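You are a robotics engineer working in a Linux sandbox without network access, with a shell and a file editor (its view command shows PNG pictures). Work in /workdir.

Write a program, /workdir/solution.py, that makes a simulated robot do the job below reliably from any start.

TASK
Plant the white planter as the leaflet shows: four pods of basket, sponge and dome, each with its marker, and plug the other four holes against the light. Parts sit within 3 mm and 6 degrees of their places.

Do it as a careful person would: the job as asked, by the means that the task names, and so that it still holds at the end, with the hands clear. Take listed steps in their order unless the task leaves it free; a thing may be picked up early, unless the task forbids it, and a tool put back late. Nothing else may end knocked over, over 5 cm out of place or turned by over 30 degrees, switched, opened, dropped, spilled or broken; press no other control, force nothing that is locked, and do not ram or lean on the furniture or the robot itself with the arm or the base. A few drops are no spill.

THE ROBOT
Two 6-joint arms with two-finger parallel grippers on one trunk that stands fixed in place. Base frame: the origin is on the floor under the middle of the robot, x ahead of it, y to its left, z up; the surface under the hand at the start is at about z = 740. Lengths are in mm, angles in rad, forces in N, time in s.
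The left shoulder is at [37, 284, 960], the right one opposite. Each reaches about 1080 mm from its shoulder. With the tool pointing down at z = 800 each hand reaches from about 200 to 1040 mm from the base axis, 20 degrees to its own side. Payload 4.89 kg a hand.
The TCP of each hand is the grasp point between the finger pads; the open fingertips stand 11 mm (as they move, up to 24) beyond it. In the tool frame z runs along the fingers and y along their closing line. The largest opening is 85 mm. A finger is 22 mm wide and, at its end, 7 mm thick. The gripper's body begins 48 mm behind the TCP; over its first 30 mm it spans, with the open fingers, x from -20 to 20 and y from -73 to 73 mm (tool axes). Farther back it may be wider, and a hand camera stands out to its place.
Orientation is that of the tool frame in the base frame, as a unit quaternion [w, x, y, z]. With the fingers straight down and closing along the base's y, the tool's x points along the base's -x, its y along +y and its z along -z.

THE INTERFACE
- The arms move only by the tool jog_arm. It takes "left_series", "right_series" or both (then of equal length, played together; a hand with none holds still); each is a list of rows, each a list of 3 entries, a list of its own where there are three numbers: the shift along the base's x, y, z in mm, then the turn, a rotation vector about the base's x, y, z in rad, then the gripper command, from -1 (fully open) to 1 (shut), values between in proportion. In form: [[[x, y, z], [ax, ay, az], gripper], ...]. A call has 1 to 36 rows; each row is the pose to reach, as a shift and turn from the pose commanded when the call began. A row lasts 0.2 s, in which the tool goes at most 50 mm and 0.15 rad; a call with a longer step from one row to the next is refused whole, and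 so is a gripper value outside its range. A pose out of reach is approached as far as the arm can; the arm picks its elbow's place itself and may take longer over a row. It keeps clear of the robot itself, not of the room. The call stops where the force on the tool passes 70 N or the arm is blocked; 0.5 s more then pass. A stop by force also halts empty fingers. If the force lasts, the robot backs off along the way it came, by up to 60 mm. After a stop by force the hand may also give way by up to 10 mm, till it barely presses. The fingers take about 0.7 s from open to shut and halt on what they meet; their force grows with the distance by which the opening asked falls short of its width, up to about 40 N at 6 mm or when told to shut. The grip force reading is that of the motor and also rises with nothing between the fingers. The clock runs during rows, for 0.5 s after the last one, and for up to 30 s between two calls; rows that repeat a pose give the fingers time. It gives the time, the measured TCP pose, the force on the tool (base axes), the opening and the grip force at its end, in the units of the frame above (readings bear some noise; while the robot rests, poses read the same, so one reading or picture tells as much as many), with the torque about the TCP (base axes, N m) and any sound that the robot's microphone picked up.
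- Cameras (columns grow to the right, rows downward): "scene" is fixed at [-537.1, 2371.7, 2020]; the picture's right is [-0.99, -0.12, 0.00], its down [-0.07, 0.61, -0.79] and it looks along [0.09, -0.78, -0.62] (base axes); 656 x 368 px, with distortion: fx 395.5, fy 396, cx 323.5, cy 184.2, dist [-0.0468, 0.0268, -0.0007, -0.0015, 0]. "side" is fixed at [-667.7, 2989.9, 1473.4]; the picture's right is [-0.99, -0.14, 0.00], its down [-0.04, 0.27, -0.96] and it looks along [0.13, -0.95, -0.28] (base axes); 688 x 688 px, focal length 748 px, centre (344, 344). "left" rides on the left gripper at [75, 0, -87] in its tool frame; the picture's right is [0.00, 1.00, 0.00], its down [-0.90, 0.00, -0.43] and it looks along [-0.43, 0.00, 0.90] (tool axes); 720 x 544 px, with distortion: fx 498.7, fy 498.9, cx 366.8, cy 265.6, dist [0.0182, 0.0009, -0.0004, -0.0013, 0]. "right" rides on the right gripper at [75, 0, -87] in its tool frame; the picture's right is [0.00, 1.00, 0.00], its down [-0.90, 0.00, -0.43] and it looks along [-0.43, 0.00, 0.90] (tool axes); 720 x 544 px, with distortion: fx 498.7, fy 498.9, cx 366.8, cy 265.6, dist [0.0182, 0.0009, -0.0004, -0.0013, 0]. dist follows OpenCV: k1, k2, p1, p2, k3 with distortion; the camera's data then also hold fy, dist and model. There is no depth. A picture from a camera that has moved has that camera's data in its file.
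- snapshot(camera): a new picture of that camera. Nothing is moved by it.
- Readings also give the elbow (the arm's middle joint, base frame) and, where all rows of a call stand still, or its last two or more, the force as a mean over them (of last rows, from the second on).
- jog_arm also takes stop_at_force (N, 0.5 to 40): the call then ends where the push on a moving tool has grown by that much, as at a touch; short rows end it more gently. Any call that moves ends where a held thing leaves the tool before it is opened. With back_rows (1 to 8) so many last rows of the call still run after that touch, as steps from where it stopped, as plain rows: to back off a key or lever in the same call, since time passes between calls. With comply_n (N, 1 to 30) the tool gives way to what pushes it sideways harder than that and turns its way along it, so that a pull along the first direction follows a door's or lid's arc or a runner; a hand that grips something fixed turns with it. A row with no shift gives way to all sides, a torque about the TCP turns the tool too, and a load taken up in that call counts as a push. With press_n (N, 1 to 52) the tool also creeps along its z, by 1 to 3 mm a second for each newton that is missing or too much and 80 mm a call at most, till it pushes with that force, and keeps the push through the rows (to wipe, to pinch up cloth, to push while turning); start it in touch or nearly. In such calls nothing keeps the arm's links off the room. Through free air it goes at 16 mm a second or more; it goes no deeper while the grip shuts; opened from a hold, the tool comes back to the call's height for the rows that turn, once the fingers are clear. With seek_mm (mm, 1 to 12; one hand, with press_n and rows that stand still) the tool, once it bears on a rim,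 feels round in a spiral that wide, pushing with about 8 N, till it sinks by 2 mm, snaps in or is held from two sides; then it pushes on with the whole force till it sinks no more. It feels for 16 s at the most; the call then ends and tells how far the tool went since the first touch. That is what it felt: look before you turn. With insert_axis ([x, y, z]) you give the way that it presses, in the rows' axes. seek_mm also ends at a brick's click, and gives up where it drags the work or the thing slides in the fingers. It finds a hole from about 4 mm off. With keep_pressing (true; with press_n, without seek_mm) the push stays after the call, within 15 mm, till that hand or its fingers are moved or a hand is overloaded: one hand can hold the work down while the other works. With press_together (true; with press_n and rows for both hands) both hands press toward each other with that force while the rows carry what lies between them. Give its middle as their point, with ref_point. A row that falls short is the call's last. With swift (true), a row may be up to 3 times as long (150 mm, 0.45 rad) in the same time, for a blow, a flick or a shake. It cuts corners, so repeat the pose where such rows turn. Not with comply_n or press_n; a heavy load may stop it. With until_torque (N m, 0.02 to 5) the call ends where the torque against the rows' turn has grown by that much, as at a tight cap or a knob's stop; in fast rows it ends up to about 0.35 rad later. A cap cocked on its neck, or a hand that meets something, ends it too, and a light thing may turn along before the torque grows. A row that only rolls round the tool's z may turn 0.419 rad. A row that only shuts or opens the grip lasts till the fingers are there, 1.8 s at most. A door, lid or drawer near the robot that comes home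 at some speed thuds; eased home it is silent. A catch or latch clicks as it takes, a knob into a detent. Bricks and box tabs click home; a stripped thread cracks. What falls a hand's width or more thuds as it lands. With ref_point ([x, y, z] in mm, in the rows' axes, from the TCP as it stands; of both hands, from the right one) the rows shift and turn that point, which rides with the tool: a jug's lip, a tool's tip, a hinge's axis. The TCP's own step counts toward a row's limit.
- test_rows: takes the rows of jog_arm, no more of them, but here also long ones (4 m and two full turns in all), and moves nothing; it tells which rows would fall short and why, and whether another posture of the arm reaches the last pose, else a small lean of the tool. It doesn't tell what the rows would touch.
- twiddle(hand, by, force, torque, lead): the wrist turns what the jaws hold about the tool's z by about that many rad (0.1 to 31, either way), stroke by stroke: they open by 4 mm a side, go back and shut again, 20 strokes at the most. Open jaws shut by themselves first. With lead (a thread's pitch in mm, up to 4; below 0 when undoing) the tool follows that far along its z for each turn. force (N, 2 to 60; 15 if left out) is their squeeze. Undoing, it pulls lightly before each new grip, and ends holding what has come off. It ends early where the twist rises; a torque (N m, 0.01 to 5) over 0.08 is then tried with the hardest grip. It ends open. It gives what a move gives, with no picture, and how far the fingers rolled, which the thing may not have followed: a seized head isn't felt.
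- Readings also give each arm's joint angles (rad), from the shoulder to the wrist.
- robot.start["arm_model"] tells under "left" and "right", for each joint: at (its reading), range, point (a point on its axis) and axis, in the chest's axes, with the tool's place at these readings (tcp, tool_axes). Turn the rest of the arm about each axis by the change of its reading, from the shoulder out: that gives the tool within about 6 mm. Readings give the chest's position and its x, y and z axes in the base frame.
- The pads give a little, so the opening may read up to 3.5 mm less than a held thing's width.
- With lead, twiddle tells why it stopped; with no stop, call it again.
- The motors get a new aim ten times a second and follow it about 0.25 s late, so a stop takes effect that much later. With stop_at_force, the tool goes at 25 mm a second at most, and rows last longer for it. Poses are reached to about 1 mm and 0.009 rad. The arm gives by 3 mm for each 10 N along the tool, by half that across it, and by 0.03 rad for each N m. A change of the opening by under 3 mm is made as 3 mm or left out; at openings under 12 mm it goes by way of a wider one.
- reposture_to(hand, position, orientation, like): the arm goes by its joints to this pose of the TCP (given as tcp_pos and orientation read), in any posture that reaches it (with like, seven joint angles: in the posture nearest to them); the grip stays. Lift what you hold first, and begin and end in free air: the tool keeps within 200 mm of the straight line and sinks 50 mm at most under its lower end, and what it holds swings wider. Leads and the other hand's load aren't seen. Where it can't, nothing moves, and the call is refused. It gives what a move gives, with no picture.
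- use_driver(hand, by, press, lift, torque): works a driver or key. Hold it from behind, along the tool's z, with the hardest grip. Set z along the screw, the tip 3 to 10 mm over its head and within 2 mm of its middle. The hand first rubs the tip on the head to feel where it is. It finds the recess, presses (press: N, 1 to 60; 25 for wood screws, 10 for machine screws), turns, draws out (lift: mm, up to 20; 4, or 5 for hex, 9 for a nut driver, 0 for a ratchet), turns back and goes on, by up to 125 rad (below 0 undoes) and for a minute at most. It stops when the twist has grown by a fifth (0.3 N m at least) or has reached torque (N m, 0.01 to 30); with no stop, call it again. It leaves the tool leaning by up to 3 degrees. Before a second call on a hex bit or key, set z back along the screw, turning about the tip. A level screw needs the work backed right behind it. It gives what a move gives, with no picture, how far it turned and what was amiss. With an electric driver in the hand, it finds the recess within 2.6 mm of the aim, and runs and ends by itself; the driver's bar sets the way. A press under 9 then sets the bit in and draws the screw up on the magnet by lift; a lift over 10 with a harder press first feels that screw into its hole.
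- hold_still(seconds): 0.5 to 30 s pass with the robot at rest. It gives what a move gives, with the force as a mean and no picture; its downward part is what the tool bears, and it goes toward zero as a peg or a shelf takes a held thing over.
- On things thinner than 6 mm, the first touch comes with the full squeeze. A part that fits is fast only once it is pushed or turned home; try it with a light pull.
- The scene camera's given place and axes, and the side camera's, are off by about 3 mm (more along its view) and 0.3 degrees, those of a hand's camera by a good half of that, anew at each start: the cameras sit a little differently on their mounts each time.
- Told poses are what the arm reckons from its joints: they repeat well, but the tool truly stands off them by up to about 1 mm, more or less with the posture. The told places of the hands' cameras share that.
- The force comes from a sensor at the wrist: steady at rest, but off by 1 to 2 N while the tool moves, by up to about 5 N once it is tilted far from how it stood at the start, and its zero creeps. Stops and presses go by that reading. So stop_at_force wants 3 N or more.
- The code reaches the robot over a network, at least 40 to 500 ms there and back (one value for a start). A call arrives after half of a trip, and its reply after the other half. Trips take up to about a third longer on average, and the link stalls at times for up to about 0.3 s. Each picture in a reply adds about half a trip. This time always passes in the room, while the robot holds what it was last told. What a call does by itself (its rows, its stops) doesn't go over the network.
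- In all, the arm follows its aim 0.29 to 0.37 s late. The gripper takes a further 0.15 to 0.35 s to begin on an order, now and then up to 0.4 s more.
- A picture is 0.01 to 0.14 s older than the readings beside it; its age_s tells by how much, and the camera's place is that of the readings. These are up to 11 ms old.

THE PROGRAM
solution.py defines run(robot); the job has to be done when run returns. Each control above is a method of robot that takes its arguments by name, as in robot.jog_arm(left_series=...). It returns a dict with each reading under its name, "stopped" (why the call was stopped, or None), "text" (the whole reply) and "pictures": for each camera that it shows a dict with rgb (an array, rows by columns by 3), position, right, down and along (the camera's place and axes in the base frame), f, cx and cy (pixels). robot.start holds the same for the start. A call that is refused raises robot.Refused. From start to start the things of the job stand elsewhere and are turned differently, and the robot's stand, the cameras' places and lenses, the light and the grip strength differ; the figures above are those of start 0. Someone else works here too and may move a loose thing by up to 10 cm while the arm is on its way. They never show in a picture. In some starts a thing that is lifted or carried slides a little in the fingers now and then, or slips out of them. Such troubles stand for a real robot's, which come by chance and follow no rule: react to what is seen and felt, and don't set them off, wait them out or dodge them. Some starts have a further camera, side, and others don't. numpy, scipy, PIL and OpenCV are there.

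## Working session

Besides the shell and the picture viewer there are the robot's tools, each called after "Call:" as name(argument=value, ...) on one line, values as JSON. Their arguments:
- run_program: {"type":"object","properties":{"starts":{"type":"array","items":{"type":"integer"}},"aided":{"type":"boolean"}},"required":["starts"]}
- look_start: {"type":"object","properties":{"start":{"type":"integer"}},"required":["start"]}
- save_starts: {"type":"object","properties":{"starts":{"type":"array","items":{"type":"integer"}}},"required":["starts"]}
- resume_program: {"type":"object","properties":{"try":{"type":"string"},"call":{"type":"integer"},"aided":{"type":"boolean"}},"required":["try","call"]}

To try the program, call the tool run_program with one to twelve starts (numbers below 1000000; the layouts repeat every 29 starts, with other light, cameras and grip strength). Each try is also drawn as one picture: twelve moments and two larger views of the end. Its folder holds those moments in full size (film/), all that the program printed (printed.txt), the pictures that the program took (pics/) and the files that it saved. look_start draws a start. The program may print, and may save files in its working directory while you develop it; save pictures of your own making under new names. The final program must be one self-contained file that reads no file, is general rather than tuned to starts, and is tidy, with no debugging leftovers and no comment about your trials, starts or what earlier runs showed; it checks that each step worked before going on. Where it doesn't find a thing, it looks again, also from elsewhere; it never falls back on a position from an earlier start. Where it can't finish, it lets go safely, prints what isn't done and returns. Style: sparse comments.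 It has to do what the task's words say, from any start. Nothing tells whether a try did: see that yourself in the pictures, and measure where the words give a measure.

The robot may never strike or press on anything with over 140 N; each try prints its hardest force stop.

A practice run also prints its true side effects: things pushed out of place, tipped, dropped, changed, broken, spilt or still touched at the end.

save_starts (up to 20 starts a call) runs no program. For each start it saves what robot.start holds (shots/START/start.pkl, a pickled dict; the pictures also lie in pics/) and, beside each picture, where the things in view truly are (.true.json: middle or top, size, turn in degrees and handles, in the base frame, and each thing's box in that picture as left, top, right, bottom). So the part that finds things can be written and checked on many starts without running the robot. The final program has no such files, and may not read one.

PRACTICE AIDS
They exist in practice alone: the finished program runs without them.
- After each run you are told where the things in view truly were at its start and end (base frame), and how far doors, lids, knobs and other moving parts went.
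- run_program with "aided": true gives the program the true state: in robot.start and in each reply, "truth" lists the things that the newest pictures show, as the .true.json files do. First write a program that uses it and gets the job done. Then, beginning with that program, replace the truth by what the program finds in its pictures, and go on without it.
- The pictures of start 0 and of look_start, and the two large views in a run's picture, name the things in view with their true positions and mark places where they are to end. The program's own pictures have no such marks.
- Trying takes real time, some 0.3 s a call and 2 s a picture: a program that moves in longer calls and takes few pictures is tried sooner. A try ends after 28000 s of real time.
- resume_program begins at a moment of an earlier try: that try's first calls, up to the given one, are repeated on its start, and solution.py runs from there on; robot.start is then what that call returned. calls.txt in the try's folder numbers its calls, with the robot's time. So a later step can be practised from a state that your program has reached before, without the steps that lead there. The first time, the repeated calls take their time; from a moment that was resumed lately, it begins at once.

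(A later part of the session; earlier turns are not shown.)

```bash
cd /workdir; cat src/c_view.py src/d_fixtures.py
```

```text
# ---------------------------------------------------------------- pictures

def ramp(values, low, high):
    return np.clip((values - low) / (high - low), 0, 1)


def blur(image, sigma):
    if sigma < 8:
        return cv2.GaussianBlur(image, (0, 0), sigma)
    small = cv2.resize(image, None, fx=0.125, fy=0.125, interpolation=cv2.INTER_AREA)
    return cv2.resize(cv2.GaussianBlur(small, (0, 0), sigma / 8), image.shape[::-1])


def surrounding(image, where):
    """The local mean of the image over these pixels."""
    weight = where.astype(np.float32)
    overall = (image * weight).sum() / (weight.sum() + 1)
    return (blur(image * weight, 24) + 1e-3 * overall) / (blur(weight, 24) + 1e-3)


def sample(image, pixels):
    """Interpolated values at these pixels, NaN outside the picture."""
    flat = pixels.reshape(-1, 2).astype(np.float32)
    padded = np.resize(flat, (-(-len(flat) // 1024), 1024, 2))
    values = cv2.remap(image, padded, None, cv2.INTER_LINEAR, borderValue=np.nan)
    return values.ravel()[:len(flat)].reshape(pixels.shape[:-1])


def known_mean(values, axis=None, default=np.nan):
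    count = np.isfinite(values).sum(axis)
    return np.where(count > 0, np.nansum(values, axis) / np.maximum(count, 1), default)


def box_corners(low, high):
    return np.array([[x, y, z] for x in (low[0], high[0]) for y in (low[1], high[1])
                     for z in (low[2], high[2])], float)


def finger_boxes(opening):
    """Boxes that hold the finger on the +y side: pad, backing, link."""
    inner, tip = opening / 2, finger_reach(opening)
    return [((-11, inner, tip - 38), (11, inner + 7.5, tip)),
            ((-11, inner, tip - 38), (11, inner + 14.5, tip - 6)),
            ((-14, max(inner - 4, 0), tip - 56), (14, inner + 27, tip - 36))]


class View:
    """One picture of a hand camera, freed of distortion, its colours taken relative to the table's wood."""

    def __init__(self, arm, picture):
        self.arm, self.tool = arm, (arm.at, arm.axes)
        self.focal = np.array([picture["f"], picture.get("fy", picture["f"])])
        self.middle = np.array([picture["cx"], picture["cy"]])
        lens = np.array([[self.focal[0], 0, self.middle[0]], [0, self.focal[1], self.middle[1]], [0, 0, 1]])
        rgb = cv2.undistort(picture["rgb"], lens, np.array(picture.get("dist", np.zeros(5)), float))
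        self.told_at = arm.at + arm.axes @ CAMERA_AT
        self.told_axes = camera_turn(picture)
        self.mount(arm.mount_error)

        self.hidden = np.ones(rgb.shape[:2], bool)
        self.hidden[4:-4, 4:-4] = False
        for side in (1, -1):
            for box in finger_boxes(arm.opening):
                self.hidden |= self.outline(arm.at + box_corners(*box) * [1, side, 1] @ arm.axes.T, grow=6)

        self.rgb = cv2.GaussianBlur(rgb.astype(np.float32), (0, 0), 0.7)
        red, green, blue = np.log(self.rgb + 2).transpose(2, 0, 1)
        warm, greenish = red - blue, 2 * green - red - blue
        if arm.wood is None:
            wood = ~self.hidden & (warm > np.percentile(warm[~self.hidden], 88) - 0.12)
            arm.wood = float(np.median(warm[wood])), float(np.median(greenish[wood]))
        self.pale, self.green = arm.wood[0] - warm, greenish - arm.wood[1]
        self.light = (red + green + blue) / 3
        wood = ~self.hidden & (abs(self.pale) < 0.19) & (abs(self.green) < 0.06)
        self.bright = self.light - surrounding(self.light, wood)
        self.paler = self.pale - surrounding(self.pale, wood)

    def mount(self, error):
        self.at = self.told_at + error[:3] @ self.told_axes
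        self.axes = Rotation.from_rotvec(error[3:]).as_matrix() @ self.told_axes

    def project(self, points):
        local = (points - self.at) @ self.axes.T
        return local[..., :2] / np.maximum(local[..., 2:], 1.0) * self.focal + self.middle

    def rays(self, pixels):
        flat = (pixels - self.middle) / self.focal
        return unit(np.concatenate([flat, np.ones_like(flat[..., :1])], axis=-1) @ self.axes)

    def on_level(self, pixels, z):
        rays = self.rays(pixels)
        return self.at + rays * ((z - self.at[2]) / rays[..., 2])[..., None]

    def outline(self, points, grow=0):
        """The pixels that the convex hull of these points covers, as far as it lies before the camera."""
        mask = np.zeros(self.hidden.shape, np.uint8)
        depth = (points - self.at) @ self.axes[2] - 25
        front, back = depth > 0, depth <= 0
        if not front.any():
            return mask > 0
        share = (depth[front, None] / (depth[front, None] - depth[back]))[..., None]
        cuts = (1 - share) * points[front, None] + share * points[back]
        hull = cv2.convexHull(self.project(np.vstack([points[front], *cuts])).round().astype(np.int32))
        cv2.fillConvexPoly(mask, hull, 1)
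        if grow:
            cv2.polylines(mask, [hull], True, 1, 2 * grow)
        return mask > 0

    def outlines(self, parts, grow=0):
        mask = np.zeros(self.hidden.shape, bool)
        for part in parts:
            for piece in part.pieces:
                mask |= self.outline(part.p + piece @ part.R.T, grow)
        return mask

    def seen(self, image, hidden=False):
        return np.where(self.hidden | hidden, np.nan, image).astype(np.float32)


def climb(score, start, spread, rounds=8, tries=120):
    """Random search for the highest score near start; score takes many guesses at once."""
    random = np.random.default_rng(0)
    best, spread = np.array(start, float), np.array(spread, float)
    for _ in range(rounds):
        guesses = best + random.standard_normal((tries, len(best))) * spread
        guesses[0] = best
        top = guesses[np.argsort(-score(guesses))[:tries // 8]]
        best = np.average(top, axis=0, weights=np.linspace(1, 0.1, len(top)) ** 2)
        spread = 0.35 * spread + 0.65 * top.std(axis=0)
    return best, float(score(best[None])[0])
# ---------------------------------------------------------------- planter, boards, leaflet

DECK, RIM, BOARD = TABLE + 92, TABLE + 95, TABLE + 9
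HOLES = np.array([[u, v, DECK] for u in (-119, -47, 25, 97) for v in (-32, 32)], float)
SLOTS = HOLES + 31 * X
HOLE_RADIUS, SLOT_RADIUS, RING_RADIUS = 16.0, 3.75, 9.5
TABLE_LENGTH, CELL = 1204.0, 4.0
GROUND = np.stack(np.meshgrid(np.arange(120, 1240, CELL), np.arange(-820, 820, CELL), indexing="ij"), axis=-1)


def placed(points, pose):
    """Points of a thing that stands at (x, y, yaw); for several poses, a set of points each."""
    x, y, yaw = np.moveaxis(np.asarray(pose, float), -1, 0)[..., None]
    c, s = np.cos(np.radians(yaw)), np.sin(np.radians(yaw))
    u, v, z = np.transpose(points)
    return np.stack([x + c * u - s * v, y + s * u + c * v, z + 0 * x], axis=-1)


def within(points, pose):
    """The points in the frame of a thing that stands at (x, y, yaw)."""
    return (points - [pose[0], pose[1], 0]) @ turn(Z, pose[2])


def rounded_box(half_u, half_v, corner, z, spacing):
    """Points around a box with round corners, and their outward normals."""
    points, normals = [], []
    for quarter in range(4):
        a, b = (half_u, half_v)[quarter % 2], (half_v, half_u)[quarter % 2]
        side = np.linspace(corner - b, b - corner, max(2, int(2 * (b - corner) / spacing)))
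        bend = np.array([heading(t) for t in np.linspace(0, 90, int(1.6 * corner / spacing) + 2)[1:-1]])
        bend = bend.reshape(-1, 3)
        spin = turn(Z, 90 * quarter).T
        points += [(a * X + side[:, None] * Y) @ spin, ([a - corner, b - corner, 0] + corner * bend) @ spin]
        normals += [np.tile(X @ spin, (len(side), 1)), bend @ spin]
    return np.vstack(points) + z * Z, np.vstack(normals)


def from_above(views, images, z):
    """The mean of the images over the level plane at this height."""
    points = np.dstack([GROUND, np.full(GROUND.shape[:2], z)])
    return known_mean(np.array([sample(image, view.project(points)) for view, image in zip(views, images)]), 0)


def locate(views, images, inside, outside, yaws, allowed=True):
    """Poses (x, y, yaw), best first, at which the images are high inside and low outside."""
    points = np.vstack([inside, outside])
    weights = np.r_[np.full(len(inside), 1 / len(inside)), np.full(len(outside), -1 / len(outside))]
    layers = {z: np.nan_to_num(from_above(views, images, z) - 0.5).astype(np.float32) for z in set(points[:, 2])}
    half = int(np.hypot(*points.T[:2]).max() / CELL) + 1
    found = []
    for yaw in yaws:
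        cells = np.round(placed(points, (0, 0, yaw))[:, :2] / CELL).astype(int) + half
        score = 0
        for z, layer in layers.items():
            kernel = np.zeros((2 * half + 1,) * 2, np.float32)
            np.add.at(kernel, tuple(cells.T), weights * (points[:, 2] == z))
            score = score + cv2.filter2D(layer, -1, kernel, borderType=cv2.BORDER_CONSTANT)
        score = np.where(allowed, score, -1)
        best = np.unravel_index(np.argmax(score), score.shape)
        found.append((score[best], *GROUND[best], yaw))

    def contrast(poses):
        at = placed(points, poses)
        values = np.array([sample(image, view.project(at)) for view, image in zip(views, images)])
        return known_mean(values, 0, 0.5) @ weights
    return climb(contrast, max(found)[1:], (3, 3, 1.5), rounds=5)


def deck_edges():
    """Points on the edges in the deck, their outward normals, and whether the outside is lighter (0: either)."""
    rim, rim_normals = rounded_box(154.7, 72, 32.5, RIM, 7)
    groups = [(rim, rim_normals, 1)]
    for hole, slot in zip(HOLES, SLOTS):
        groups += [(hole + HOLE_RADIUS * circle(24), circle(24), 0), (slot + SLOT_RADIUS * circle(8), circle(8), 1),
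                   (slot + RING_RADIUS * circle(16), circle(16), -1)]
    return (np.vstack([g[0] for g in groups]), np.vstack([g[1] for g in groups]),
            np.concatenate([np.full(len(g[0]), g[2]) for g in groups]))


EDGE_POINTS, EDGE_NORMALS, EDGE_SENSE = deck_edges()


def find_edges(view, image, pose, reach):
    """The deck's edges that show within reach of their places: their numbers and pixels."""
    steps = np.linspace(-reach, reach, 25)
    lines = EDGE_POINTS[:, None] + steps[:, None] * EDGE_NORMALS[:, None]
    profile = sample(image, view.project(placed(lines.reshape(-1, 3), pose))).reshape(len(lines), -1)
    whole = np.isfinite(profile).all(axis=1)
    slope = np.gradient(np.nan_to_num(profile), steps, axis=1)
    slope = np.where(EDGE_SENSE[:, None] == 0, abs(slope), slope * EDGE_SENSE[:, None])
    peak = slope.argmax(axis=1)
    near = (abs(np.arange(25) - peak[:, None]) * (steps[1] - steps[0]) < 1.1) * np.maximum(slope, 0) ** 2
    shift = near @ steps / np.maximum(near.sum(axis=1), 1e-9)
    strong = slope.max(axis=1) * norm(view.at[2] - DECK) / 300 > 0.09 * np.nan_to_num(profile).mean(axis=1) + 1.5
    index = np.flatnonzero(whole & strong & (peak > 1) & (peak < 23))
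    points = EDGE_POINTS[index] + shift[index, None] * EDGE_NORMALS[index]
    return index, view.project(placed(points, pose))


def fit_planter(views, pose, reaches=(8, 4, 2.5, 2), calibrate=False, covered=None, doubt=50.0):
    """Moves the pose, and if asked the camera's mount, onto the edges. Also gives how many of them fit."""
    covered = covered or [False] * len(views)
    images = [view.seen(view.rgb.max(axis=2), mask) for view, mask in zip(views, covered)]
    state = np.r_[pose, views[0].arm.mount_error] if calibrate else np.array(pose, float)
    spread = np.array([doubt, doubt, doubt / 3, 1.2, 1.2, 2.2, 0.002, 0.002, 0.002])[:len(state)]
    expected = np.r_[pose, np.zeros(6)][:len(state)]

    def misses(state):
        result = []
        for view, (index, pixels) in zip(views, edges):
            if calibrate:
                view.mount(state[3:])
            off = view.on_level(pixels, EDGE_POINTS[index, 2]) - placed(EDGE_POINTS[index], state[:3])
            result.append((off * placed(EDGE_NORMALS[index], (0, 0, state[2]))).sum(axis=1))
        return np.concatenate(result)

    for reach in reaches:
        edges = [find_edges(view, image, state[:3], reach) for view, image in zip(views, images)]
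        for _ in range(4):
            miss = misses(state)
            slopes = np.column_stack([(misses(state + step) - miss) * 1e3 for step in np.diag(spread) * 1e-3])
            weight = 0.5 / (1 + (miss / (0.2 * reach)) ** 2) ** 2
            normal = slopes.T @ (slopes * weight[:, None]) + np.eye(len(state))
            state = state - spread * np.linalg.solve(normal, slopes.T @ (miss * weight) + (state - expected) / spread)
    miss = misses(state)
    if calibrate:
        views[0].arm.mount_error = state[3:]
    return state[:3], int((abs(miss) < 0.6).sum())


def grid(us, vs, z):
    return np.array([[u, v, z] for u in us for v in vs], float)


def find_planter(views):
    """The planter's pose, as yet uncertain by half a turn, or None."""
    images = [view.seen(ramp(view.pale, 0.3, 0.45)) for view in views]
    inside = np.vstack([rounded_box(a, a - 82, 25, DECK, 12)[0] for a in (150, 125)])
    outside = np.vstack([rounded_box(a, a - 82, 35, DECK, 12)[0] for a in (164, 176)])
    pose, contrast = locate(views, images, inside, outside, range(-90, 90, 4))
    return pose if contrast > 0.55 else None


def find_table(views):
    """The corners of the table top, as far as the views show it; a wall runs along its right end."""
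    images = [view.seen(blur(view.pale + 1.5 * abs(view.green), 2) < 0.22) for view in views]
    wood = cv2.morphologyEx((from_above(views, images, TABLE) > 0.7).astype(np.uint8), cv2.MORPH_OPEN, np.ones((5, 5)))
    rows, columns = (np.flatnonzero(count > 0.3 * count.max())[[0, -1]] for count in (wood.sum(1), wood.sum(0)))
    right, left = GROUND[0, columns, 1] + [-2, 2]
    return grid(GROUND[rows, 0, 0] + [-2, 2], [max(right, left - TABLE_LENGTH), left], TABLE)


Block = namedtuple("Block", "u half_u half_v top corner")
PLANTER = Block(0, 158.5, 76, DECK, 32)
BASKET_BOARD = [Block(0, 75, 150, BOARD, 0), Block(35, 21, 127, TABLE + 25, 0), Block(-40, 19, 127, TABLE + 25, 0)]
DOME_BOARD = [Block(0, 105, 150, BOARD, 0), Block(74, 13, 120, TABLE + 39, 0)]
LEAFLET_HALF_WIDTH, LEAFLET_HALF_DEPTH, LEAFLET_TOP, LEAFLET_SLOPE = 210.0, 96.5, TABLE + 265, 0.55


def rack_border(rack, gap):
    half_u, half_v = rack.half_u + gap, rack.half_v + gap
    return rack.u * X + np.vstack([grid([-half_u, half_u], np.linspace(-half_v, half_v, 20), rack.top),
                                   grid(np.linspace(4 - rack.half_u, rack.half_u - 4, 12), [-half_v, half_v], rack.top)])


def leaflet_face(us, z):
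    return grid(us, [(z - TABLE) * LEAFLET_SLOPE - LEAFLET_HALF_DEPTH], z)


def find_board(views, hidden, blocks, allowed):
    """The boards are of the table's colour; they are found by their darker, redder racks."""
    images = [view.seen(ramp(-view.green - 0.25 * view.pale, 0.02, 0.09) * (view.pale < 0.1), mask | (view.pale > 0.2))
              for view, mask in zip(views, hidden)]
    inside, outside = (np.vstack([rack_border(rack, gap) for rack in blocks[1:] for gap in gaps])
                       for gaps in ((-2, -6), (3, 8)))
    return locate(views, images, inside, outside, range(-120, -57, 3), allowed)


def find_leaflet(views, hidden, allowed):
    images = [view.seen(ramp(view.pale, 0.16, 0.28), mask) for view, mask in zip(views, hidden)]
    levels = TABLE + np.array([10, 60, 120])
    inside = np.vstack([leaflet_face(np.linspace(-200, 200, 21), z) for z in levels])
    outside = np.vstack([leaflet_face([-240, -230, -220, 220, 230, 240], z) for z in levels[:2]]
                        + [grid(np.linspace(-200, 200, 21), [-104], TABLE)])
    return locate(views, images, inside, outside, range(-126, -50, 4), allowed)[0]
```

```bash
cd /workdir; cat src/e_parts.py
```

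```text
# ---------------------------------------------------------------- parts

# profile: convex pieces as (radius, height) about the part's middle; plate: the fin or flag as (half width, from, to);
# seat: height of the middle once in place; hue: a marker's colour as (pale, green).
Kind = namedtuple("Kind", "name half profile plate seat hue")
BASKET = Kind("basket", 24, [[(10.25, -24), (14.75, 21.5)], [(20.75, 21.5), (20.75, 24)]], None, DECK - 21.5, None)
SPONGE = Kind("sponge", 19, [[(8, -19), (11.75, 19)]], None, DECK - 25, None)
DOME = Kind("dome", 16, [[(12.3, -16), (12.3, -9.7)], [(19.5, -9.7), (19.5, -8.5)],
                         [(16.5, -8.5), (16.2, 5), (14, 11.5), (7.5, 15.2), (1, 16)]], None, DECK + 12, None)
PLUG = Kind("plug", 10, [[(13.5, -10), (13.5, -2.6)], [(19.4, -2.6), (19.4, -1)]], (12.5, -1, 9.5), DECK + 3.5, None)
MARKERS = [Kind(name + " marker", 43, [[(1.5, -43), (3.25, -36), (3.25, -15)], [(5.5, -15), (5.5, -12.5)],
                                       [(2.5, -12.5), (2.5, 22)]], (14, 22, 43), DECK + 15, hue)
           for name, hue in (("basil", (-0.28, 0.95)), ("dill", (-1.0, 0.76)), ("thyme", (0.62, -0.82)),
                             ("mint", (-1.25, 0.19)))]
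ROUND = (BASKET, DOME, PLUG)
KINDS = {kind.name: kind for kind in (BASKET, SPONGE, DOME, PLUG, *MARKERS)}
RING = circle(28)


def pieces_of(kind, cut):
    """The convex pieces of a part as point sets, without what lies below the cut."""
    pieces = []
    for piece in kind.profile:
        radii, heights = np.transpose(piece)
        if heights[-1] > cut:
            heights_left = np.unique(np.maximum(heights, cut))
            pieces.append(np.vstack([RING * np.interp(h, heights, radii) + h * Z for h in heights_left]))
    if kind.plate:
        half, low, high = kind.plate
        arch = [[half * x, side, low + (high - low) * y] for x, y, _ in circle(16)[:9] for side in (-1.2, 1.2)]
        pieces.append(np.array(arch) if kind is PLUG else box_corners((-half, -1.5, low), (half, 1.5, high)))
    return pieces


def corner_distance(a, b):
    """The signed distance from a square corner, given those from its two faces."""
    return np.hypot(np.maximum(a, 0), np.maximum(b, 0)) + np.minimum(np.maximum(a, b), 0)


class Part:
    """A part's middle p and its axes R; cut is the height up to which it is sunk in a hole."""

    def __init__(self, kind, p, R, cut=-99.0):
        self.kind, self.p, self.R, self.cut = kind, np.array(p, float), R, cut
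        self.pieces = pieces_of(kind, cut)
        self.misfit = 0.0

    def moved(self, p, R):
        other = copy.copy(self)
        other.p, other.R = p, R
        return other

    @property
    def axis(self):
        return self.R[:, 2]

    @property
    def tilt(self):
        return angle(self.axis, Z)

    def points(self):
        return self.p + np.vstack(self.pieces) @ self.R.T

    def distance(self, points):
        height = (points - self.p) @ self.axis
        radius = np.sqrt(np.maximum(((points - self.p) ** 2).sum(axis=-1) - height ** 2, 0))
        plate = [[(self.kind.plate[0], h) for h in self.kind.plate[1:]]] if self.kind.plate else []
        result = np.inf
        for piece in self.kind.profile + plate:
            radii, heights = np.transpose(piece)
            beyond = np.maximum(heights[0] - height, height - heights[-1])
            result = np.minimum(result, corner_distance(radius - np.interp(height, heights, radii), beyond))
        return result


def nearest_hue(pale, green):
    """The number of the marker colour that is closest, and how much of it there is."""
    hues = np.array([marker.hue for marker in MARKERS], np.float32)
    along = np.stack([pale, green], axis=-1) @ unit(hues).T.astype(np.float32)
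    nearest = along.argmax(axis=-1)
    return nearest, along.max(axis=-1) / np.linalg.norm(hues, axis=1)[nearest]


def read_rings(views, planter):
    """Which slot has the ring of which marker's colour."""
    points = placed(np.vstack([slot + 6.7 * RING for slot in SLOTS]), planter)
    samples = np.array([[sample(view.seen(image), view.project(points)) for image in (view.pale, view.green)]
                        for view in views])
    colours = known_mean(samples.reshape(len(views), 2, len(SLOTS), -1), (0, 3), 0).T
    ringed = np.argsort(-np.linalg.norm(colours - np.median(colours, axis=0), axis=1))[:4]
    hues = unit([marker.hue for marker in MARKERS])
    order = max(itertools.permutations(ringed), key=lambda slots: (unit(colours[list(slots)]) * hues).sum())
    return {marker.name: int(slot) for marker, slot in zip(MARKERS, order)}


def colour_of(view, marker):
    nearest, strength = nearest_hue(view.pale, view.green)
    return ramp(strength, 0.32, 0.62) * (nearest == MARKERS.index(marker))


def against_wood(view, kind):
    """How much each pixel looks like this kind of part rather than like wood."""
    if kind.hue:
        unlike_shade = ramp(view.bright - view.paler / 2, -0.85, -0.5) if kind.hue[0] < -0.5 else 1
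        return colour_of(view, kind) * unlike_shade
    if kind is SPONGE:
        peat = ramp(view.paler - 1.5 * view.green, 0.08, 0.26) * ramp(-view.bright, 0.15, 0.5)
        return np.maximum(peat, ramp(-view.bright, 1.2, 1.7) * ramp(view.green, 0.12, 0.04))
    if kind is PLUG:
        return np.maximum(ramp(view.paler, 0.12, 0.36), ramp(-view.bright, 1.3, 1.8))
    return ramp(view.paler, 0.12, 0.36) if kind is BASKET else ramp(view.paler, 0.1, 0.3)


def against_deck(view, kind, bare):
    """The same for a marker or a sponge against the grey deck, of which the bare pixels are given."""
    colours = view.pale, view.green
    plain = bare & (np.hypot(*(image - np.median(np.r_[image[bare], 0]) for image in colours)) < 0.2)
    pale, green = (image - surrounding(image, plain) for image in colours)
    if kind.hue:
        return colour_of(view, kind) * ramp(np.hypot(pale, green), 0.25, 0.45)
    return ramp(-pale, 0.1, 0.24) * (green < 0.05)


class Patch:
    """The piece of a view around one part, in which outlines are drawn and compared."""

    def __init__(self, view, image, part, size):
        self.view, self.size = view, size
        self.mm = 2 * (np.hypot(part.kind.half, 20) + 12) / size
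        self.scale = norm(part.p - view.at) / view.focal[0] / self.mm
        self.origin = view.project(part.p) - size / 2 / self.scale
        warp = np.column_stack([np.eye(2), -self.origin]) * self.scale
        target = cv2.warpAffine(image, warp, (size, size), borderValue=np.nan)
        self.known, self.target = np.isfinite(target).astype(np.float32), np.nan_to_num(target)
        if part.kind is BASKET:
            slot = cv2.getStructuringElement(cv2.MORPH_ELLIPSE, (int(5 / self.mm) * 2 + 1,) * 2)
            self.target = cv2.morphologyEx(self.target, cv2.MORPH_CLOSE, slot)

    def draw(self, part):
        mask = np.zeros((self.size, self.size), np.float32)
        pixels = ((self.view.project(part.points()) - self.origin) * self.scale).astype(np.float32)
        start = 0
        for piece in part.pieces:
            hull = cv2.convexHull(pixels[start:start + len(piece)])[:, 0]
            hull -= 0.4 * np.sign(hull - hull.mean(axis=0))
            cv2.fillConvexPoly(mask, (hull * 16).round().astype(np.int32), 1.0, shift=4)
            start += len(piece)
        return mask * self.known


def misfit(patches, part):
    """0 where the outline matches the pictures, 1 where it covers nothing like the part."""
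    wrong = area = 0
    for patch in patches:
        drawn = patch.draw(part)
        near = cv2.dilate(drawn, np.ones((int(4 / patch.mm) * 2 + 1,) * 2, np.uint8))
        wrong += (abs(drawn - patch.target) * near).sum() * patch.mm ** 2
        area += drawn.sum() * patch.mm ** 2
    return wrong / area if area > 60 else 1.0


def unexplained(patches, part):
    return sum((patch.draw(part) * (1 - 2 * patch.target)).sum() * patch.mm ** 2 for patch in patches)


def shifted(part, step):
    return part.moved(part.p + step[:3], Rotation.from_rotvec(step[3:]).as_matrix() @ part.R)


def free_moves(part):
    """Unit steps (shift, rotation) in all the ways that change a part's outline."""
    lever = 1 / max(part.kind.half, 20)
    turns = part.R.T[:3 if part.kind.hue else 2] * lever * np.array([[1], [1], [3]])[:3 if part.kind.hue else 2]
    return np.vstack([np.eye(6)[:3], np.column_stack([0 * turns, turns])])


def fit_outline(patches, part, moves, blurs, stiffness=0.0):
    """Gauss-Newton steps along the given moves; stiffness pulls each of them back to the start."""
    gone = np.zeros(len(moves))
    stiffness = np.eye(len(moves)) * stiffness
    for width in blurs:
        step = max(0.6 * width, 0.5)
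        trials = [(shifted(part, move * step), shifted(part, -move * step)) for move in moves]
        normal, pull = stiffness + 0.02 * np.eye(len(moves)), -stiffness @ gone
        for patch in patches:
            def soft(image):
                return cv2.GaussianBlur(image, (0, 0), max(width / patch.mm, 0.9)).ravel() * patch.mm
            slopes = np.array([soft(patch.draw(a) - patch.draw(b)) for a, b in trials]) / (2 * step)
            normal = normal + width * slopes @ slopes.T
            pull = pull + width * slopes @ soft(patch.target * patch.known - patch.draw(part))
        change = np.linalg.solve(normal + 0.02 * np.diag(np.diag(normal)), pull)
        change *= min(1, 3 * width / max(norm(change), 1e-9))
        part, gone = shifted(part, change @ moves), gone + change
    return part


def pointing(axis, side=None):
    x = across(axis)[0] if side is None else unit(side - axis * (side @ axis))
    return np.column_stack([x, np.cross(axis, x), axis])


def poses_to_try(kind, spot):
    """A part turned every way, each with the bulk of it at the spot."""
    bulk = {"basket": 7, "sponge": 2, "dome": 0, "plug": -3}.get(kind.name, 14)
    model = Part(kind, spot, np.eye(3))
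    for tilt, count in ((0, 1), (30, 6), (58, 10), (86, 24 if kind.hue else 14), (110, 10), (145, 5), (180, 1)):
        for azimuth in np.arange(count) * 360 / count:
            axis = leaning(azimuth, tilt)
            yield model.moved(spot - bulk * axis, pointing(axis, heading(azimuth + 90)))


def fin_direction(views, plug):
    """The plug turned so that its x runs along the edges that show on its disc."""
    u, v = np.meshgrid(*[np.arange(-17, 17.1, 0.5)] * 2)
    points = plug.p + np.dstack([u, v, np.ones_like(u)]) @ plug.R.T
    doubled = 0
    for view in views:
        down, right = np.gradient(blur(sample(view.seen(view.light), view.project(points)), 1.5))
        doubled += np.nansum((right + 1j * down) ** 2 * (np.hypot(u, v) < 12.5))
    return plug.moved(plug.p, plug.R @ turn(Z, np.degrees(np.angle(doubled)) / 2 + 90))


def flange_of(kind):
    """The radius and the height of a round part's flange."""
    return np.mean(kind.profile[1], axis=0)


class Rims:
    """Tells how well the circular rims of a round part lie on the edges in some views.

    A guess is the middle of the part's flange followed by 20 times its axis."""

    def __init__(self, views, kind, masks=None):
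        self.views, self.kind = views, kind
        self.radius, self.height = flange_of(kind)
        masks = list(zip(views, masks or [~view.hidden for view in views]))
        self.edges = {width: [self.edge_field(view, mask, width) for view, mask in masks] for width in (2.2, 1.2)}

    @staticmethod
    def edge_field(view, mask, width):
        """Each pixel's edge strength and doubled direction within the mask, as the two parts of a complex number."""
        weight = mask + np.float32(1e-6)
        slopes = [np.gradient(blur(image * weight, width) / blur(weight, width)) for image in (view.light, view.pale)]
        doubled = sum((right + 1j * down) ** 2 for down, right in slopes) + 1e-12
        doubled *= np.sqrt(np.minimum(np.sqrt(abs(doubled)) * width / 0.05, 1)) / abs(doubled)
        return view.seen(doubled.real, ~mask), view.seen(doubled.imag, ~mask)

    def busiest(self, spots, count):
        """The spots around which the views show the most edges."""
        density = []
        for view, field in zip(self.views, self.edges[2.2]):
            strength = np.hypot(*field)
            mean = blur(np.nan_to_num(strength) ** 4, 20) / (blur(np.isfinite(strength) * np.float32(1), 20) + 0.05)
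            density.append(sample(mean, view.project(spots)))
        return spots[np.argsort(-known_mean(np.sqrt(density), 0, 0))[:count]]

    def ring(self, middles, axes, radius, width):
        u = unit(np.cross(axes, [0.3, 0.9, 0.1]))
        points = middles[:, None] + radius * circle(32)[:, :2] @ np.stack([u, np.cross(axes, u)], axis=1)
        scores = []
        for view, (real, imaginary) in zip(self.views, self.edges[width]):
            pixels = view.project(points)
            chords = (np.roll(pixels, 1, axis=1) - np.roll(pixels, -1, axis=1)) @ [1, 1j] + 1e-6
            normals = -chords ** 2 / abs(chords) / abs(chords).mean(axis=1, keepdims=True)
            agreement = sample(real, pixels) * normals.real + sample(imaginary, pixels) * normals.imag
            scores.append(np.where(np.isnan(agreement), 0.3 * abs(normals), agreement).mean(axis=1))
        return np.array(scores)

    def score(self, guesses, width=1.2):
        middles, axes = guesses[:, :3], unit(guesses[:, 3:])
        (spigot, foot), below = self.kind.profile[0][0], 0.4
        if self.kind is not BASKET:
            below = self.ring(middles + (foot - self.height) * axes, axes, spigot, width)
        if self.kind is PLUG:
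            below = np.where([((view.at - middles) * axes).sum(axis=1) < 0 for view in self.views], below, 0.4)
        return (0.7 * self.ring(middles, axes, self.radius, width) + 0.3 * below).mean(axis=0)

    def guess(self, part):
        return np.r_[part.p + self.height * part.axis, 20 * part.axis]

    def refined(self, guess):
        """The part that fits best near this guess, and its score."""
        for width in (2.2, 1.2):
            guess, score = climb(lambda some: self.score(some, width), guess, [0.45 * width] * 6, rounds=4, tries=80)
        axis = unit(guess[3:])
        part = Part(self.kind, guess[:3] - self.height * axis, pointing(axis))
        return fin_direction(self.views, part) if self.kind is PLUG else part, score


def edge_share(views, part, others, play, foot=None):
    """The share of the part's outline, beyond the foot, that shows as an edge, the part being off by play at most."""
    steps = np.arange(-3.6, 3.7, 0.4)
    shifts = play * np.vstack([np.zeros(3), 0.5 * circle(6), circle(12)])
    hits = []
    for view in views:
        mask = view.outlines([part]).astype(np.float32)
        border = (mask > cv2.erode(mask, np.ones((3, 3)))) & (True if foot is None else ~view.outline(foot))
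        outward = -unit(np.dstack(np.gradient(blur(mask, 1.5)))[border][:, ::-1])
        scale = view.focal[0] / norm(part.p - view.at)
        lines = np.argwhere(border)[:, None, ::-1] + outward[:, None] * steps[:, None] * scale
        hidden = view.outlines([other for other in others if norm(other.p - view.at) < norm(part.p - view.at)], grow=2)
        if len(lines):
            slope = np.linalg.norm([np.gradient(sample(view.seen(image, hidden), lines), steps, axis=1)
                                    for image in (view.light, view.pale, view.green)], axis=0)
            expected = outward @ (view.project(part.p + shifts) - view.project(part.p)).T / scale
            peaks = (slope >= ndimage.maximum_filter1d(slope, 7)) & (slope > np.maximum(0.04, 0.3 * slope.max(1)[:, None]))
            found = (peaks[..., None] & (abs(steps[:, None] - expected[:, None]) < 1.0)).any(axis=1)
            hits += list(found[np.isfinite(slope).all(axis=1)])
    return np.mean(hits, axis=0).max() if len(hits) > 40 else 0.0


def peat_tint(views, mouth):
    """How much browner than a basket's flange the inside of its mouth is, and what share of the flange peat hides."""
    inside = np.vstack([mouth - 4 * Z + radius * RING for radius in (3, 5, 7)])
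    tints, hidden = [], [0]
    for view in views:
        flange = view.project(mouth + 17.75 * circle(60))
        brown, light = view.seen(-view.pale - 1.5 * view.green), sample(view.seen(view.light), flange)
        if np.isfinite(light).mean() > 0.5:
            white = known_mean(sample(brown, flange)[light >= np.nanmedian(light)])
            tints.append(known_mean(sample(brown, view.project(inside))) - white)
            hidden.append(np.mean((sample(brown, flange) > white + 0.35) & (light < np.nanmedian(light) - 0.4)))
    return known_mean(np.array(tints), default=0), max(hidden)


def spots_of(views, images, levels, size):
    """Places, the plainest first, at which all views show something of about this size."""
    volume = []
    for z in levels:
        points = np.dstack([GROUND, np.full(GROUND.shape[:2], z)])
        values = np.array([sample(image, view.project(points)) for view, image in zip(views, images)])
        agreed = np.nansum(values, axis=0) / np.maximum(np.isfinite(values).sum(axis=0) + 0.3, 2.3)
        volume.append(blur(agreed.astype(np.float32) ** 2, size / CELL))
    volume = np.array(volume)
    peaks = np.argwhere((volume == ndimage.maximum_filter(volume, (9, 5, 5))) & (volume > 0.25))
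    return [np.r_[GROUND[i, j], levels[k]] for k, i, j in sorted(peaks, key=lambda peak: -volume[tuple(peak)])]


def thickened(image, size):
    return cv2.dilate(np.nan_to_num(image), np.ones((size, size))) + 0 * image


def kinds_by_brightness(views, images, spot):
    """The round kinds, the likeliest first: baskets are lighter than the wood, plugs darker, domes about as light."""
    shown = np.concatenate([view.bright[view.outline(spot + 19 * RING) & (np.nan_to_num(image) > 0.8)]
                            for view, image in zip(views, images)] + [[0]])
    if np.median(shown) < -0.45:
        return PLUG, DOME, BASKET
    return (BASKET, DOME, PLUG) if np.percentile(shown, 80) > 0.38 else (DOME, BASKET, PLUG)


def parts_distance(points, parts, reach):
    """The distance to the nearest part, as far as that is under reach."""
    flat = np.reshape(points, (-1, 3))
    result = np.full(len(flat), float(reach))
    for part in parts:
        near = ((flat - part.p) ** 2).sum(axis=1) < (reach + part.kind.half + 10) ** 2
        if near.any():
            result[near] = np.minimum(result[near], part.distance(flat[near]))
    return result.reshape(np.shape(points)[:-1])
```

```bash
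cd /workdir; cat src/f_room.py
```

```text
# ---------------------------------------------------------------- the room as the robot knows it

def block_distance(local, block):
    """The signed distance from a block's sides, for points in the frame of its fixture."""
    return corner_distance(abs(local[..., 0] - block.u) - block.half_u + block.corner,
                           abs(local[..., 1]) - block.half_v + block.corner) - block.corner


class Room:
    """Where the table, the planter, the boards, the leaflet and the parts are."""

    def __init__(self, views, planter):
        self.planter, self.table = planter, find_table(views)
        self.loose, self.set, self.decoys, self.boards = [], set(), [], {}
        behind = (GROUND[..., 0] > planter[0] + 120) & (GROUND[..., 0] < self.table[:, 0].max())
        self.leaflet = find_leaflet(views, [view.outline(self.planter_corners()) for view in views],
                                    behind & (abs(GROUND[..., 1] - planter[1]) < 250))
        for side in (1, -1):
            self.find_board(views, side)

    def find_board(self, views, side):
        blocks = BASKET_BOARD if side > 0 else DOME_BOARD
        pose, contrast = find_board(views, [self.cover(view) for view in views], blocks,
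                                    (GROUND[..., 1] - self.planter[1]) * side > 120)
        if contrast > 0.35 or side not in self.boards:
            self.boards[side] = blocks, pose

    def align_marker_rack(self):
        """The markers that stand in the rack show its place better than its own ends do."""
        blocks, pose = self.boards[-1]
        slots = placed(grid([75], [-108, -36, 36, 108], 0), pose)[:, :2]
        offsets = [min(part.p[:2] - slots, key=norm) for part in self.loose if part.kind.hue and part.tilt < 5]
        offsets = [offset for offset in offsets if norm(offset) < 30]
        if len(offsets) > 1:
            self.boards[-1] = blocks, pose + np.r_[np.median(offsets, axis=0), 0]

    def deck_middle(self):
        return np.array([*self.planter[:2], DECK])

    def refit_planter(self, views, reaches, doubt):
        """Corrects the planter's pose; gives how many of its edges fit."""
        covered = [view.outlines(self.parts() + ([view.arm.carried(*view.tool)] if view.arm.held else []), grow=5)
                   for view in views]
        pose, count = fit_planter(views, self.planter, reaches, covered=covered, doubt=doubt)
        if count >= 20:
            self.planter = pose
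        return count

    def on_deck(self, part):
        return bool(self.level(part.p) == DECK and part.p[2] > DECK - 30)

    def seated(self, kind, site):
        """The part as it stands when it is in its place."""
        p = placed((SLOTS if kind.hue else HOLES)[[site]], self.planter)[0]
        floor = DECK + 2.5 * (kind in (SPONGE, DOME))
        return Part(kind, [p[0], p[1], kind.seat], turn(Z, self.planter[2]), floor - kind.seat)

    def site_of(self, part, sites):
        """The one of the sites in which the part already sits as it should, or None."""
        for site in sites:
            seated = self.seated(part.kind, site)
            askew = angle(part.R[:, 0], seated.R[:, 0]) if part.kind.plate else 0
            if norm(part.p - seated.p) < 2.8 and part.tilt < 5 and min(askew, 180 - askew) < 4:
                return site
        return None

    def in_place(self, views, kind, site):
        """Whether the views show such a part in the site."""
        part = self.seated(kind, site)
        mouth = np.array([*part.p[:2], DECK + 2.5])
        if kind is SPONGE:
            tint, hidden = peat_tint(views, mouth)
            self._dbg = np.round([tint, hidden], 2)
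            return tint > 0.28 and hidden < 0.1 and self.in_place(views, BASKET, site)
        others = [other for other in self.parts() if norm((other.p - part.p)[:2]) > 5]
        foot = mouth + 23.5 * RING if kind is DOME else mouth + 10 * RING if kind.hue else None
        share = edge_share(views, part, others, 1.5 if foot is None else 2.4, foot)
        self._dbg = round(share, 2)
        return share > (0.71 if kind is DOME else 0.68)

    def parts(self, but=None):
        in_place = [self.seated(KINDS[name], site) for name, site in sorted(self.set) if name != SPONGE.name]
        return [part for part in self.loose if part is not but] + in_place

    def planter_corners(self):
        return placed(np.vstack([rounded_box(158.5, 76, 32, z, 12)[0] for z in (TABLE, RIM)]), self.planter)

    def leaflet_corners(self):
        ends = [-LEAFLET_HALF_WIDTH, LEAFLET_HALF_WIDTH]
        return placed(np.vstack([leaflet_face(ends, TABLE), leaflet_face(ends, LEAFLET_TOP),
                                 grid(ends, [LEAFLET_HALF_DEPTH], TABLE)]), self.leaflet)

    def cover(self, view):
        """The pixels that show the planter, the leaflet or what lies beyond the table."""
        return (view.outline(self.planter_corners(), grow=3) | view.outline(self.leaflet_corners(), grow=6)
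                | ~view.outline(self.table))

    def discs(self, view, centres, radius):
        return np.any([view.outline(placed(centre + radius * RING, self.planter)) for centre in centres], axis=0)

    def bare_deck(self, view, others):
        """The pixels that should show nothing but the plain grey of the deck."""
        deck = view.outline(placed(rounded_box(152, 69.5, 28, DECK, 12)[0], self.planter))
        return deck & ~(view.hidden | view.outlines(others, grow=4) | self.discs(view, HOLES, HOLE_RADIUS + 1.5)
                        | self.discs(view, SLOTS, RING_RADIUS + 1.5))

    def evidence(self, view, kind, others=(), high=False):
        """How much each pixel speaks for such a part, NaN where that can't be told; high: above the deck."""
        image, hidden, taken = against_wood(view, kind), self.cover(view), view.outlines(others, grow=2)
        if not high or kind in ROUND:
            return view.seen(image, hidden | taken)
        bare = self.bare_deck(view, others)
        image = np.where(hidden, against_deck(view, kind, bare), image)
        if kind.hue:
            return view.seen(image, self.discs(view, SLOTS, RING_RADIUS + 1.5) | taken & (image < 0.5))
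        return view.seen(image, hidden & ~bare | taken)

    def blocks(self):
        return [([PLANTER], self.planter)] + list(self.boards.values())

    def level(self, points, margin=0.0):
        """The height of what lies under these points, the fixtures grown by the margin."""
        level = np.full(np.shape(points)[:-1], TABLE)
        for blocks, pose in self.blocks():
            local = within(points, pose)
            for block in blocks:
                level = np.where(block_distance(local, block) < margin, np.maximum(level, block.top), level)
        return level

    def leeway(self, kind, middles):
        """How far a part with this middle may dip below the deck, into its holes."""
        apart = np.linalg.norm(middles[..., None, :2] - placed(HOLES, self.planter)[:, :2], axis=-1).min(axis=-1)
        return np.where(apart < 14, 47 if kind is BASKET else 11, 9 * (apart < 30))

    def unsupported(self, part):
        """By how much the part would hover over, or be sunk into, what it stands on."""
        points = part.points()
        sunk = (self.level(points, -4) - points[:, 2]).max() - self.leeway(part.kind, part.p)
        return max(sunk, (points[:, 2] - self.level(points, 4)).min(), 0)

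    def leaflet_distance(self, points):
        u, v, z = np.moveaxis(within(points, self.leaflet), -1, 0)
        face = ((z - TABLE) * LEAFLET_SLOPE - LEAFLET_HALF_DEPTH - v) / np.hypot(1, LEAFLET_SLOPE)
        return corner_distance(abs(u) - LEAFLET_HALF_WIDTH, np.maximum(face, z - LEAFLET_TOP)) - 8

    def planter_distance(self, points):
        side, z = block_distance(within(points, self.planter), PLANTER), points[..., 2]
        return np.minimum(corner_distance(side, z - DECK), corner_distance(abs(side + 2) - 2, z - RIM))

    def distance(self, points, parts):
        """How far the points are from everything that the arm must not touch."""
        x, y, z = np.moveaxis(points, -1, 0)
        gaps = [z - TABLE, y - self.table[:, 1].min() - 10, corner_distance(np.hypot(x, y) - 130, z - 1100),
                self.leaflet_distance(points), self.planter_distance(points)]
        for blocks, pose in self.boards.values():
            local = within(points, pose)
            gaps += [corner_distance(block_distance(local, block) - 1.5, z - block.top) for block in blocks]
        return np.minimum(np.min(gaps, axis=0), parts_distance(points, parts, 110))

    def standing(self, kind, spot):
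        """The ways in which a part could stand upright at the spot: on a surface or sunk in a rack."""
        for level in {float(self.level(spot, margin)) for margin in (-6, 6)}:
            in_rack = BOARD < level < DECK
            if kind.hue and level > BOARD:
                yield from (Part(kind, [*spot[:2], level + 15], turn(Z, yaw), -15) for yaw in (-90, -45, 0, 45))
            elif not kind.hue:
                yield Part(kind, [*spot[:2], level + kind.half], np.eye(3))
                if in_rack and kind in (BASKET, SPONGE):
                    yield Part(kind, [*spot[:2], BOARD + kind.half], np.eye(3), level - BOARD - kind.half)
        for site in range(len(HOLES) * (kind is not SPONGE)):
            if norm((self.seated(kind, site).p - spot)[:2]) < 10:
                yield self.seated(kind, site)

    def lying(self, kind, spot):
        """The ways in which a marker could lie across the spot, its flag flat or on edge."""
        model, levels = Part(kind, spot, np.eye(3)), {float(self.level(spot, margin)) for margin in (-6, 6)}
        for level, azimuth, along in itertools.product(levels, range(0, 360, 12), (-30, -10, 10, 30)):
            for tilt, height, side in ((94, 4.8, heading(azimuth + 90)), (80, 10, Z)):
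                axis = leaning(azimuth, tilt)
                yield model.moved(np.r_[(spot - along * axis)[:2], level + height], pointing(axis, side))

    def fit_part(self, views, images, kind, spot, tries=6):
        """The resting pose near the spot that fits the pictures best; upright unless they speak against it."""
        guesses = list(poses_to_try(kind, spot))
        coarse = [Patch(view, image, guesses[0], 64) for view, image in zip(views, images)]
        guesses.sort(key=lambda guess: unexplained(coarse, guess))
        distinct = []
        for guess in guesses:
            if len(distinct) < tries and all(angle(guess.axis, other.axis) > 40 for other in distinct):
                distinct.append(guess)
        flat = sorted(self.lying(kind, spot), key=lambda guess: unexplained(coarse, guess))[:4] if kind.hue else []

        def cost(part, patches):
            area = sum(patch.draw(part).sum() * patch.mm ** 2 for patch in patches)
            doubt = 0.025 + 0.015 * max(self.unsupported(part) - 2, 0) if part.tilt > 0.01 else 0
            doubt += 0.06 * (0.01 < part.tilt < 12) - 0.06 * (abs(part.tilt - 94) < 0.01)
            return unexplained(patches, part) + doubt * area

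        def improved(part, patches, blurs, resting):
            slides = np.eye(6)[[0, 1, 5] if kind.hue else [0, 1]] * [1, 1, 1, 1, 1, 0.15 if part.tilt < 45 else 0.03]
            return fit_outline(patches, part, slides if resting else free_moves(part), blurs)

        fits = []
        for resting, group in ((True, list(self.standing(kind, spot)) + flat), (False, distinct + flat[:1])):
            group = [improved(guess, coarse, (3, 3, 2, 2, 1.5, 1.5), resting) for guess in group]
            fits += [(fit, resting) for fit in sorted(group, key=lambda fit: cost(fit, coarse))[:2]]
        centre = min((fit for fit, _ in fits), key=lambda fit: cost(fit, coarse))
        fine = [Patch(view, image, centre, 128) for view, image in zip(views, images)]
        part = min((improved(fit, fine, (1.2, 0.8, 0.8), resting) for fit, resting in fits),
                   key=lambda fit: cost(fit, fine))
        part.misfit = misfit(fine, part)
        hovering = (part.points()[:, 2] - self.level(part.points())).min()
        if abs(hovering) < 2 and part.cut == -99:
            part.p[2] -= hovering
        if kind.hue and part.R[1, 0] > 0:
            part.R = part.R @ turn(Z, 180)
        return fin_direction(views, part) if kind is PLUG else part

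    def rim_guesses(self, rims, spots, pivot, axes, count):
        """The most promising guesses, unlike each other, of a part whose axis is at these spots at the pivot's height."""
        radii, heights = np.vstack(rims.kind.profile).T
        low, high, found = self.level(spots, -18), self.level(spots, 18 + abs(pivot)), []
        for some in np.array_split(axes, min(len(axes), len(axes) * len(spots) // 10000 + 1)):
            upward = some[:, 2:]
            lowest = spots[:, 2] + ((heights - pivot) * upward - radii * np.sqrt(1 - upward ** 2)).min(axis=1)[:, None]
            leeway = self.leeway(rims.kind, spots - pivot * some[:, None])
            axis, spot = np.nonzero((lowest > low - 3 - leeway) & (lowest < high + 6))
            if len(spot):
                guesses = np.column_stack([spots[spot] + (rims.height - pivot) * some[axis], 20 * some[axis]])
                found.append(np.column_stack([rims.score(guesses, 2.2), guesses]))
        found = np.vstack([np.zeros((0, 7)), *found])
        guesses = found[np.argsort(-found[:, 0])[:20000], 1:]
        for _ in range(count):
            if len(guesses):
                yield guesses[0]
                guesses = guesses[np.linalg.norm(guesses - guesses[0], axis=1) > 8]

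    def fit_rims(self, rims, guesses, patches=(), others=()):
        """The part whose rims fit best, and whose outline fits the patches or, without any, the views' edges."""
        def cost(fit):
            part, score = fit
            if patches:
                part.misfit = misfit(patches, part)
            else:
                part.dbg = round(score, 2)
                part.misfit = 1.2 - (score + edge_share(rims.views, part, others, 0.5)) * 0.6
            return 2 * part.misfit - score + 0.03 * max(self.unsupported(part) - 1.5, 0)
        return min((rims.refined(guess) for guess in guesses), key=cost)[0]

    def fit_closely(self, views, images, part):
        """The pose of a part that the views show from near by.

        The outline of a dome or a plug is nearly round and leaves its axis in doubt; its rims settle that."""
        kind, others, rims_alone = part.kind, self.parts(but=part), part.kind in ROUND and self.on_deck(part)
        if not rims_alone:
            part = self.fit_part(views, images, kind, part.p)
            if kind not in (DOME, PLUG):
                return part
        rims = Rims(views, kind)
        patches = [] if rims_alone else [Patch(view, image, part, 128) for view, image in zip(views, images)]
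        pivot = rims.height * rims_alone
        shells = [np.zeros(3), 2 * sphere(8), 4 * sphere(20)] + [7 * sphere(50), 10 * sphere(90)] * rims_alone
        spots = part.p + pivot * part.axis + np.vstack(shells)
        guesses = [rims.guess(part), *self.rim_guesses(rims, spots, pivot, sphere(900), 20)]
        best = self.fit_rims(rims, guesses, patches, others)
        if patches and part.tilt < 0.01 and best.tilt < 4.5 and norm(best.p - part.p) < 3:
            return part
        if best.tilt < 4.5 and abs(best.p[2] - kind.seat) < 2:
            return best.moved(np.r_[rims.guess(best)[:2], kind.seat], pointing(Z, best.R[:, 0]))
        return best

    def follow(self, view, part):
        """The part as a last look before the grasp shows it."""
        patch = [Patch(view, self.evidence(view, part.kind, self.parts(but=part)), part, 128)]
        seen = fit_outline(patch, part, np.eye(6)[:2], (2, 1.2, 0.8, 0.8), stiffness=1.0)
        doubt = misfit(patch, seen)
        if doubt > (0.92 if part.kind.hue else 0.7) or norm(seen.p - part.p) > 5:
            raise Setback(f"the {part.kind.name} is no longer where it was")
        return seen if doubt < 0.25 else part

    def find_by_rims(self, views, kind, around):
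        """Against the deck and its holes, only its rims give a round part away."""
        others = self.parts()
        rims = Rims(views, kind, [self.bare_deck(view, others) for view in views])
        levels = np.arange(1.5, 50 if kind is BASKET else 30, 3.75)
        spots = placed(np.vstack([grid(np.arange(-148, 149, 4), np.arange(-68, 69, 4), DECK + z) for z in levels]),
                       self.planter)
        spots = rims.busiest(spots[np.linalg.norm((spots - around)[:, :2], axis=1) < 130], 3500)
        guesses = list(self.rim_guesses(rims, spots, rims.height, np.vstack([Z, sphere(140)[1:-1], -Z]), 24))
        if guesses:
            part = self.fit_rims(rims, guesses, others=others)
            if part.misfit < 0.58 and not self.refuted(part):
                self.loose.append(part)

    def refuted(self, part):
        """Whether close looks have twice shown that what seemed such a part here is none."""
        return sum(decoy.kind is part.kind and norm(decoy.p - part.p) < 25 for decoy in self.decoys) > 1

    def lacking(self, kind):
        return self.left_of(kind) - len(self.loose_of(kind))

    def missing(self):
        return [kind for kind in KINDS.values() if self.lacking(kind) > 0]

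    def find_parts(self, views, kinds, high=False, side=0):
        """Adds the loose parts of these kinds that their colours give away.

        They are sought on the deck if high, else on the table, or only on that side of the planter."""
        floor = DECK if high else TABLE
        for family in (*zip(MARKERS), *[ROUND] * (not high), [SPONGE]):
            look = DOME if family is ROUND else family[0]
            if not any(kind in kinds for kind in family):
                continue
            images = [self.evidence(view, look, self.parts(), high) for view in views]
            if look.hue:
                spots = spots_of(views, [thickened(image, 9) for image in images], floor + np.r_[3, 20:90:15], 5)
            else:
                spots = spots_of(views, images, floor + np.r_[6:60:10], 7)
            for spot in [spot for spot in spots if (spot[1] - self.planter[1]) * side >= 0][:6 * len(family)]:
                known = self.loose_of(look) if look.hue else self.parts()
                if parts_distance(spot, known, 60) < 6 or high and self.level(spot) < DECK:
                    continue
                likely = family if len(family) == 1 else kinds_by_brightness(views, images, spot)
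                part = self.fit_part(views, images, next(kind for kind in likely if kind in kinds), spot, tries=4)
                if (part.misfit < (0.6 if part.kind is likely[0] else 0.26) and parts_distance(part.p, known, 60) > 4
                        and (part.cut > -99 or self.unsupported(part) < 9) and not self.refuted(part)):
                    self.loose.append(part)
        for kind in kinds:
            for surplus in sorted(self.loose_of(kind), key=lambda part: part.misfit)[self.left_of(kind):]:
                self.loose.remove(surplus)

    def loose_of(self, kind):
        return [part for part in self.loose if part.kind is kind]

    def left_of(self, kind):
        """How many parts of this kind are not yet in place."""
        return (1 if kind.hue else 4) - sum(name == kind.name for name, _ in self.set)
```

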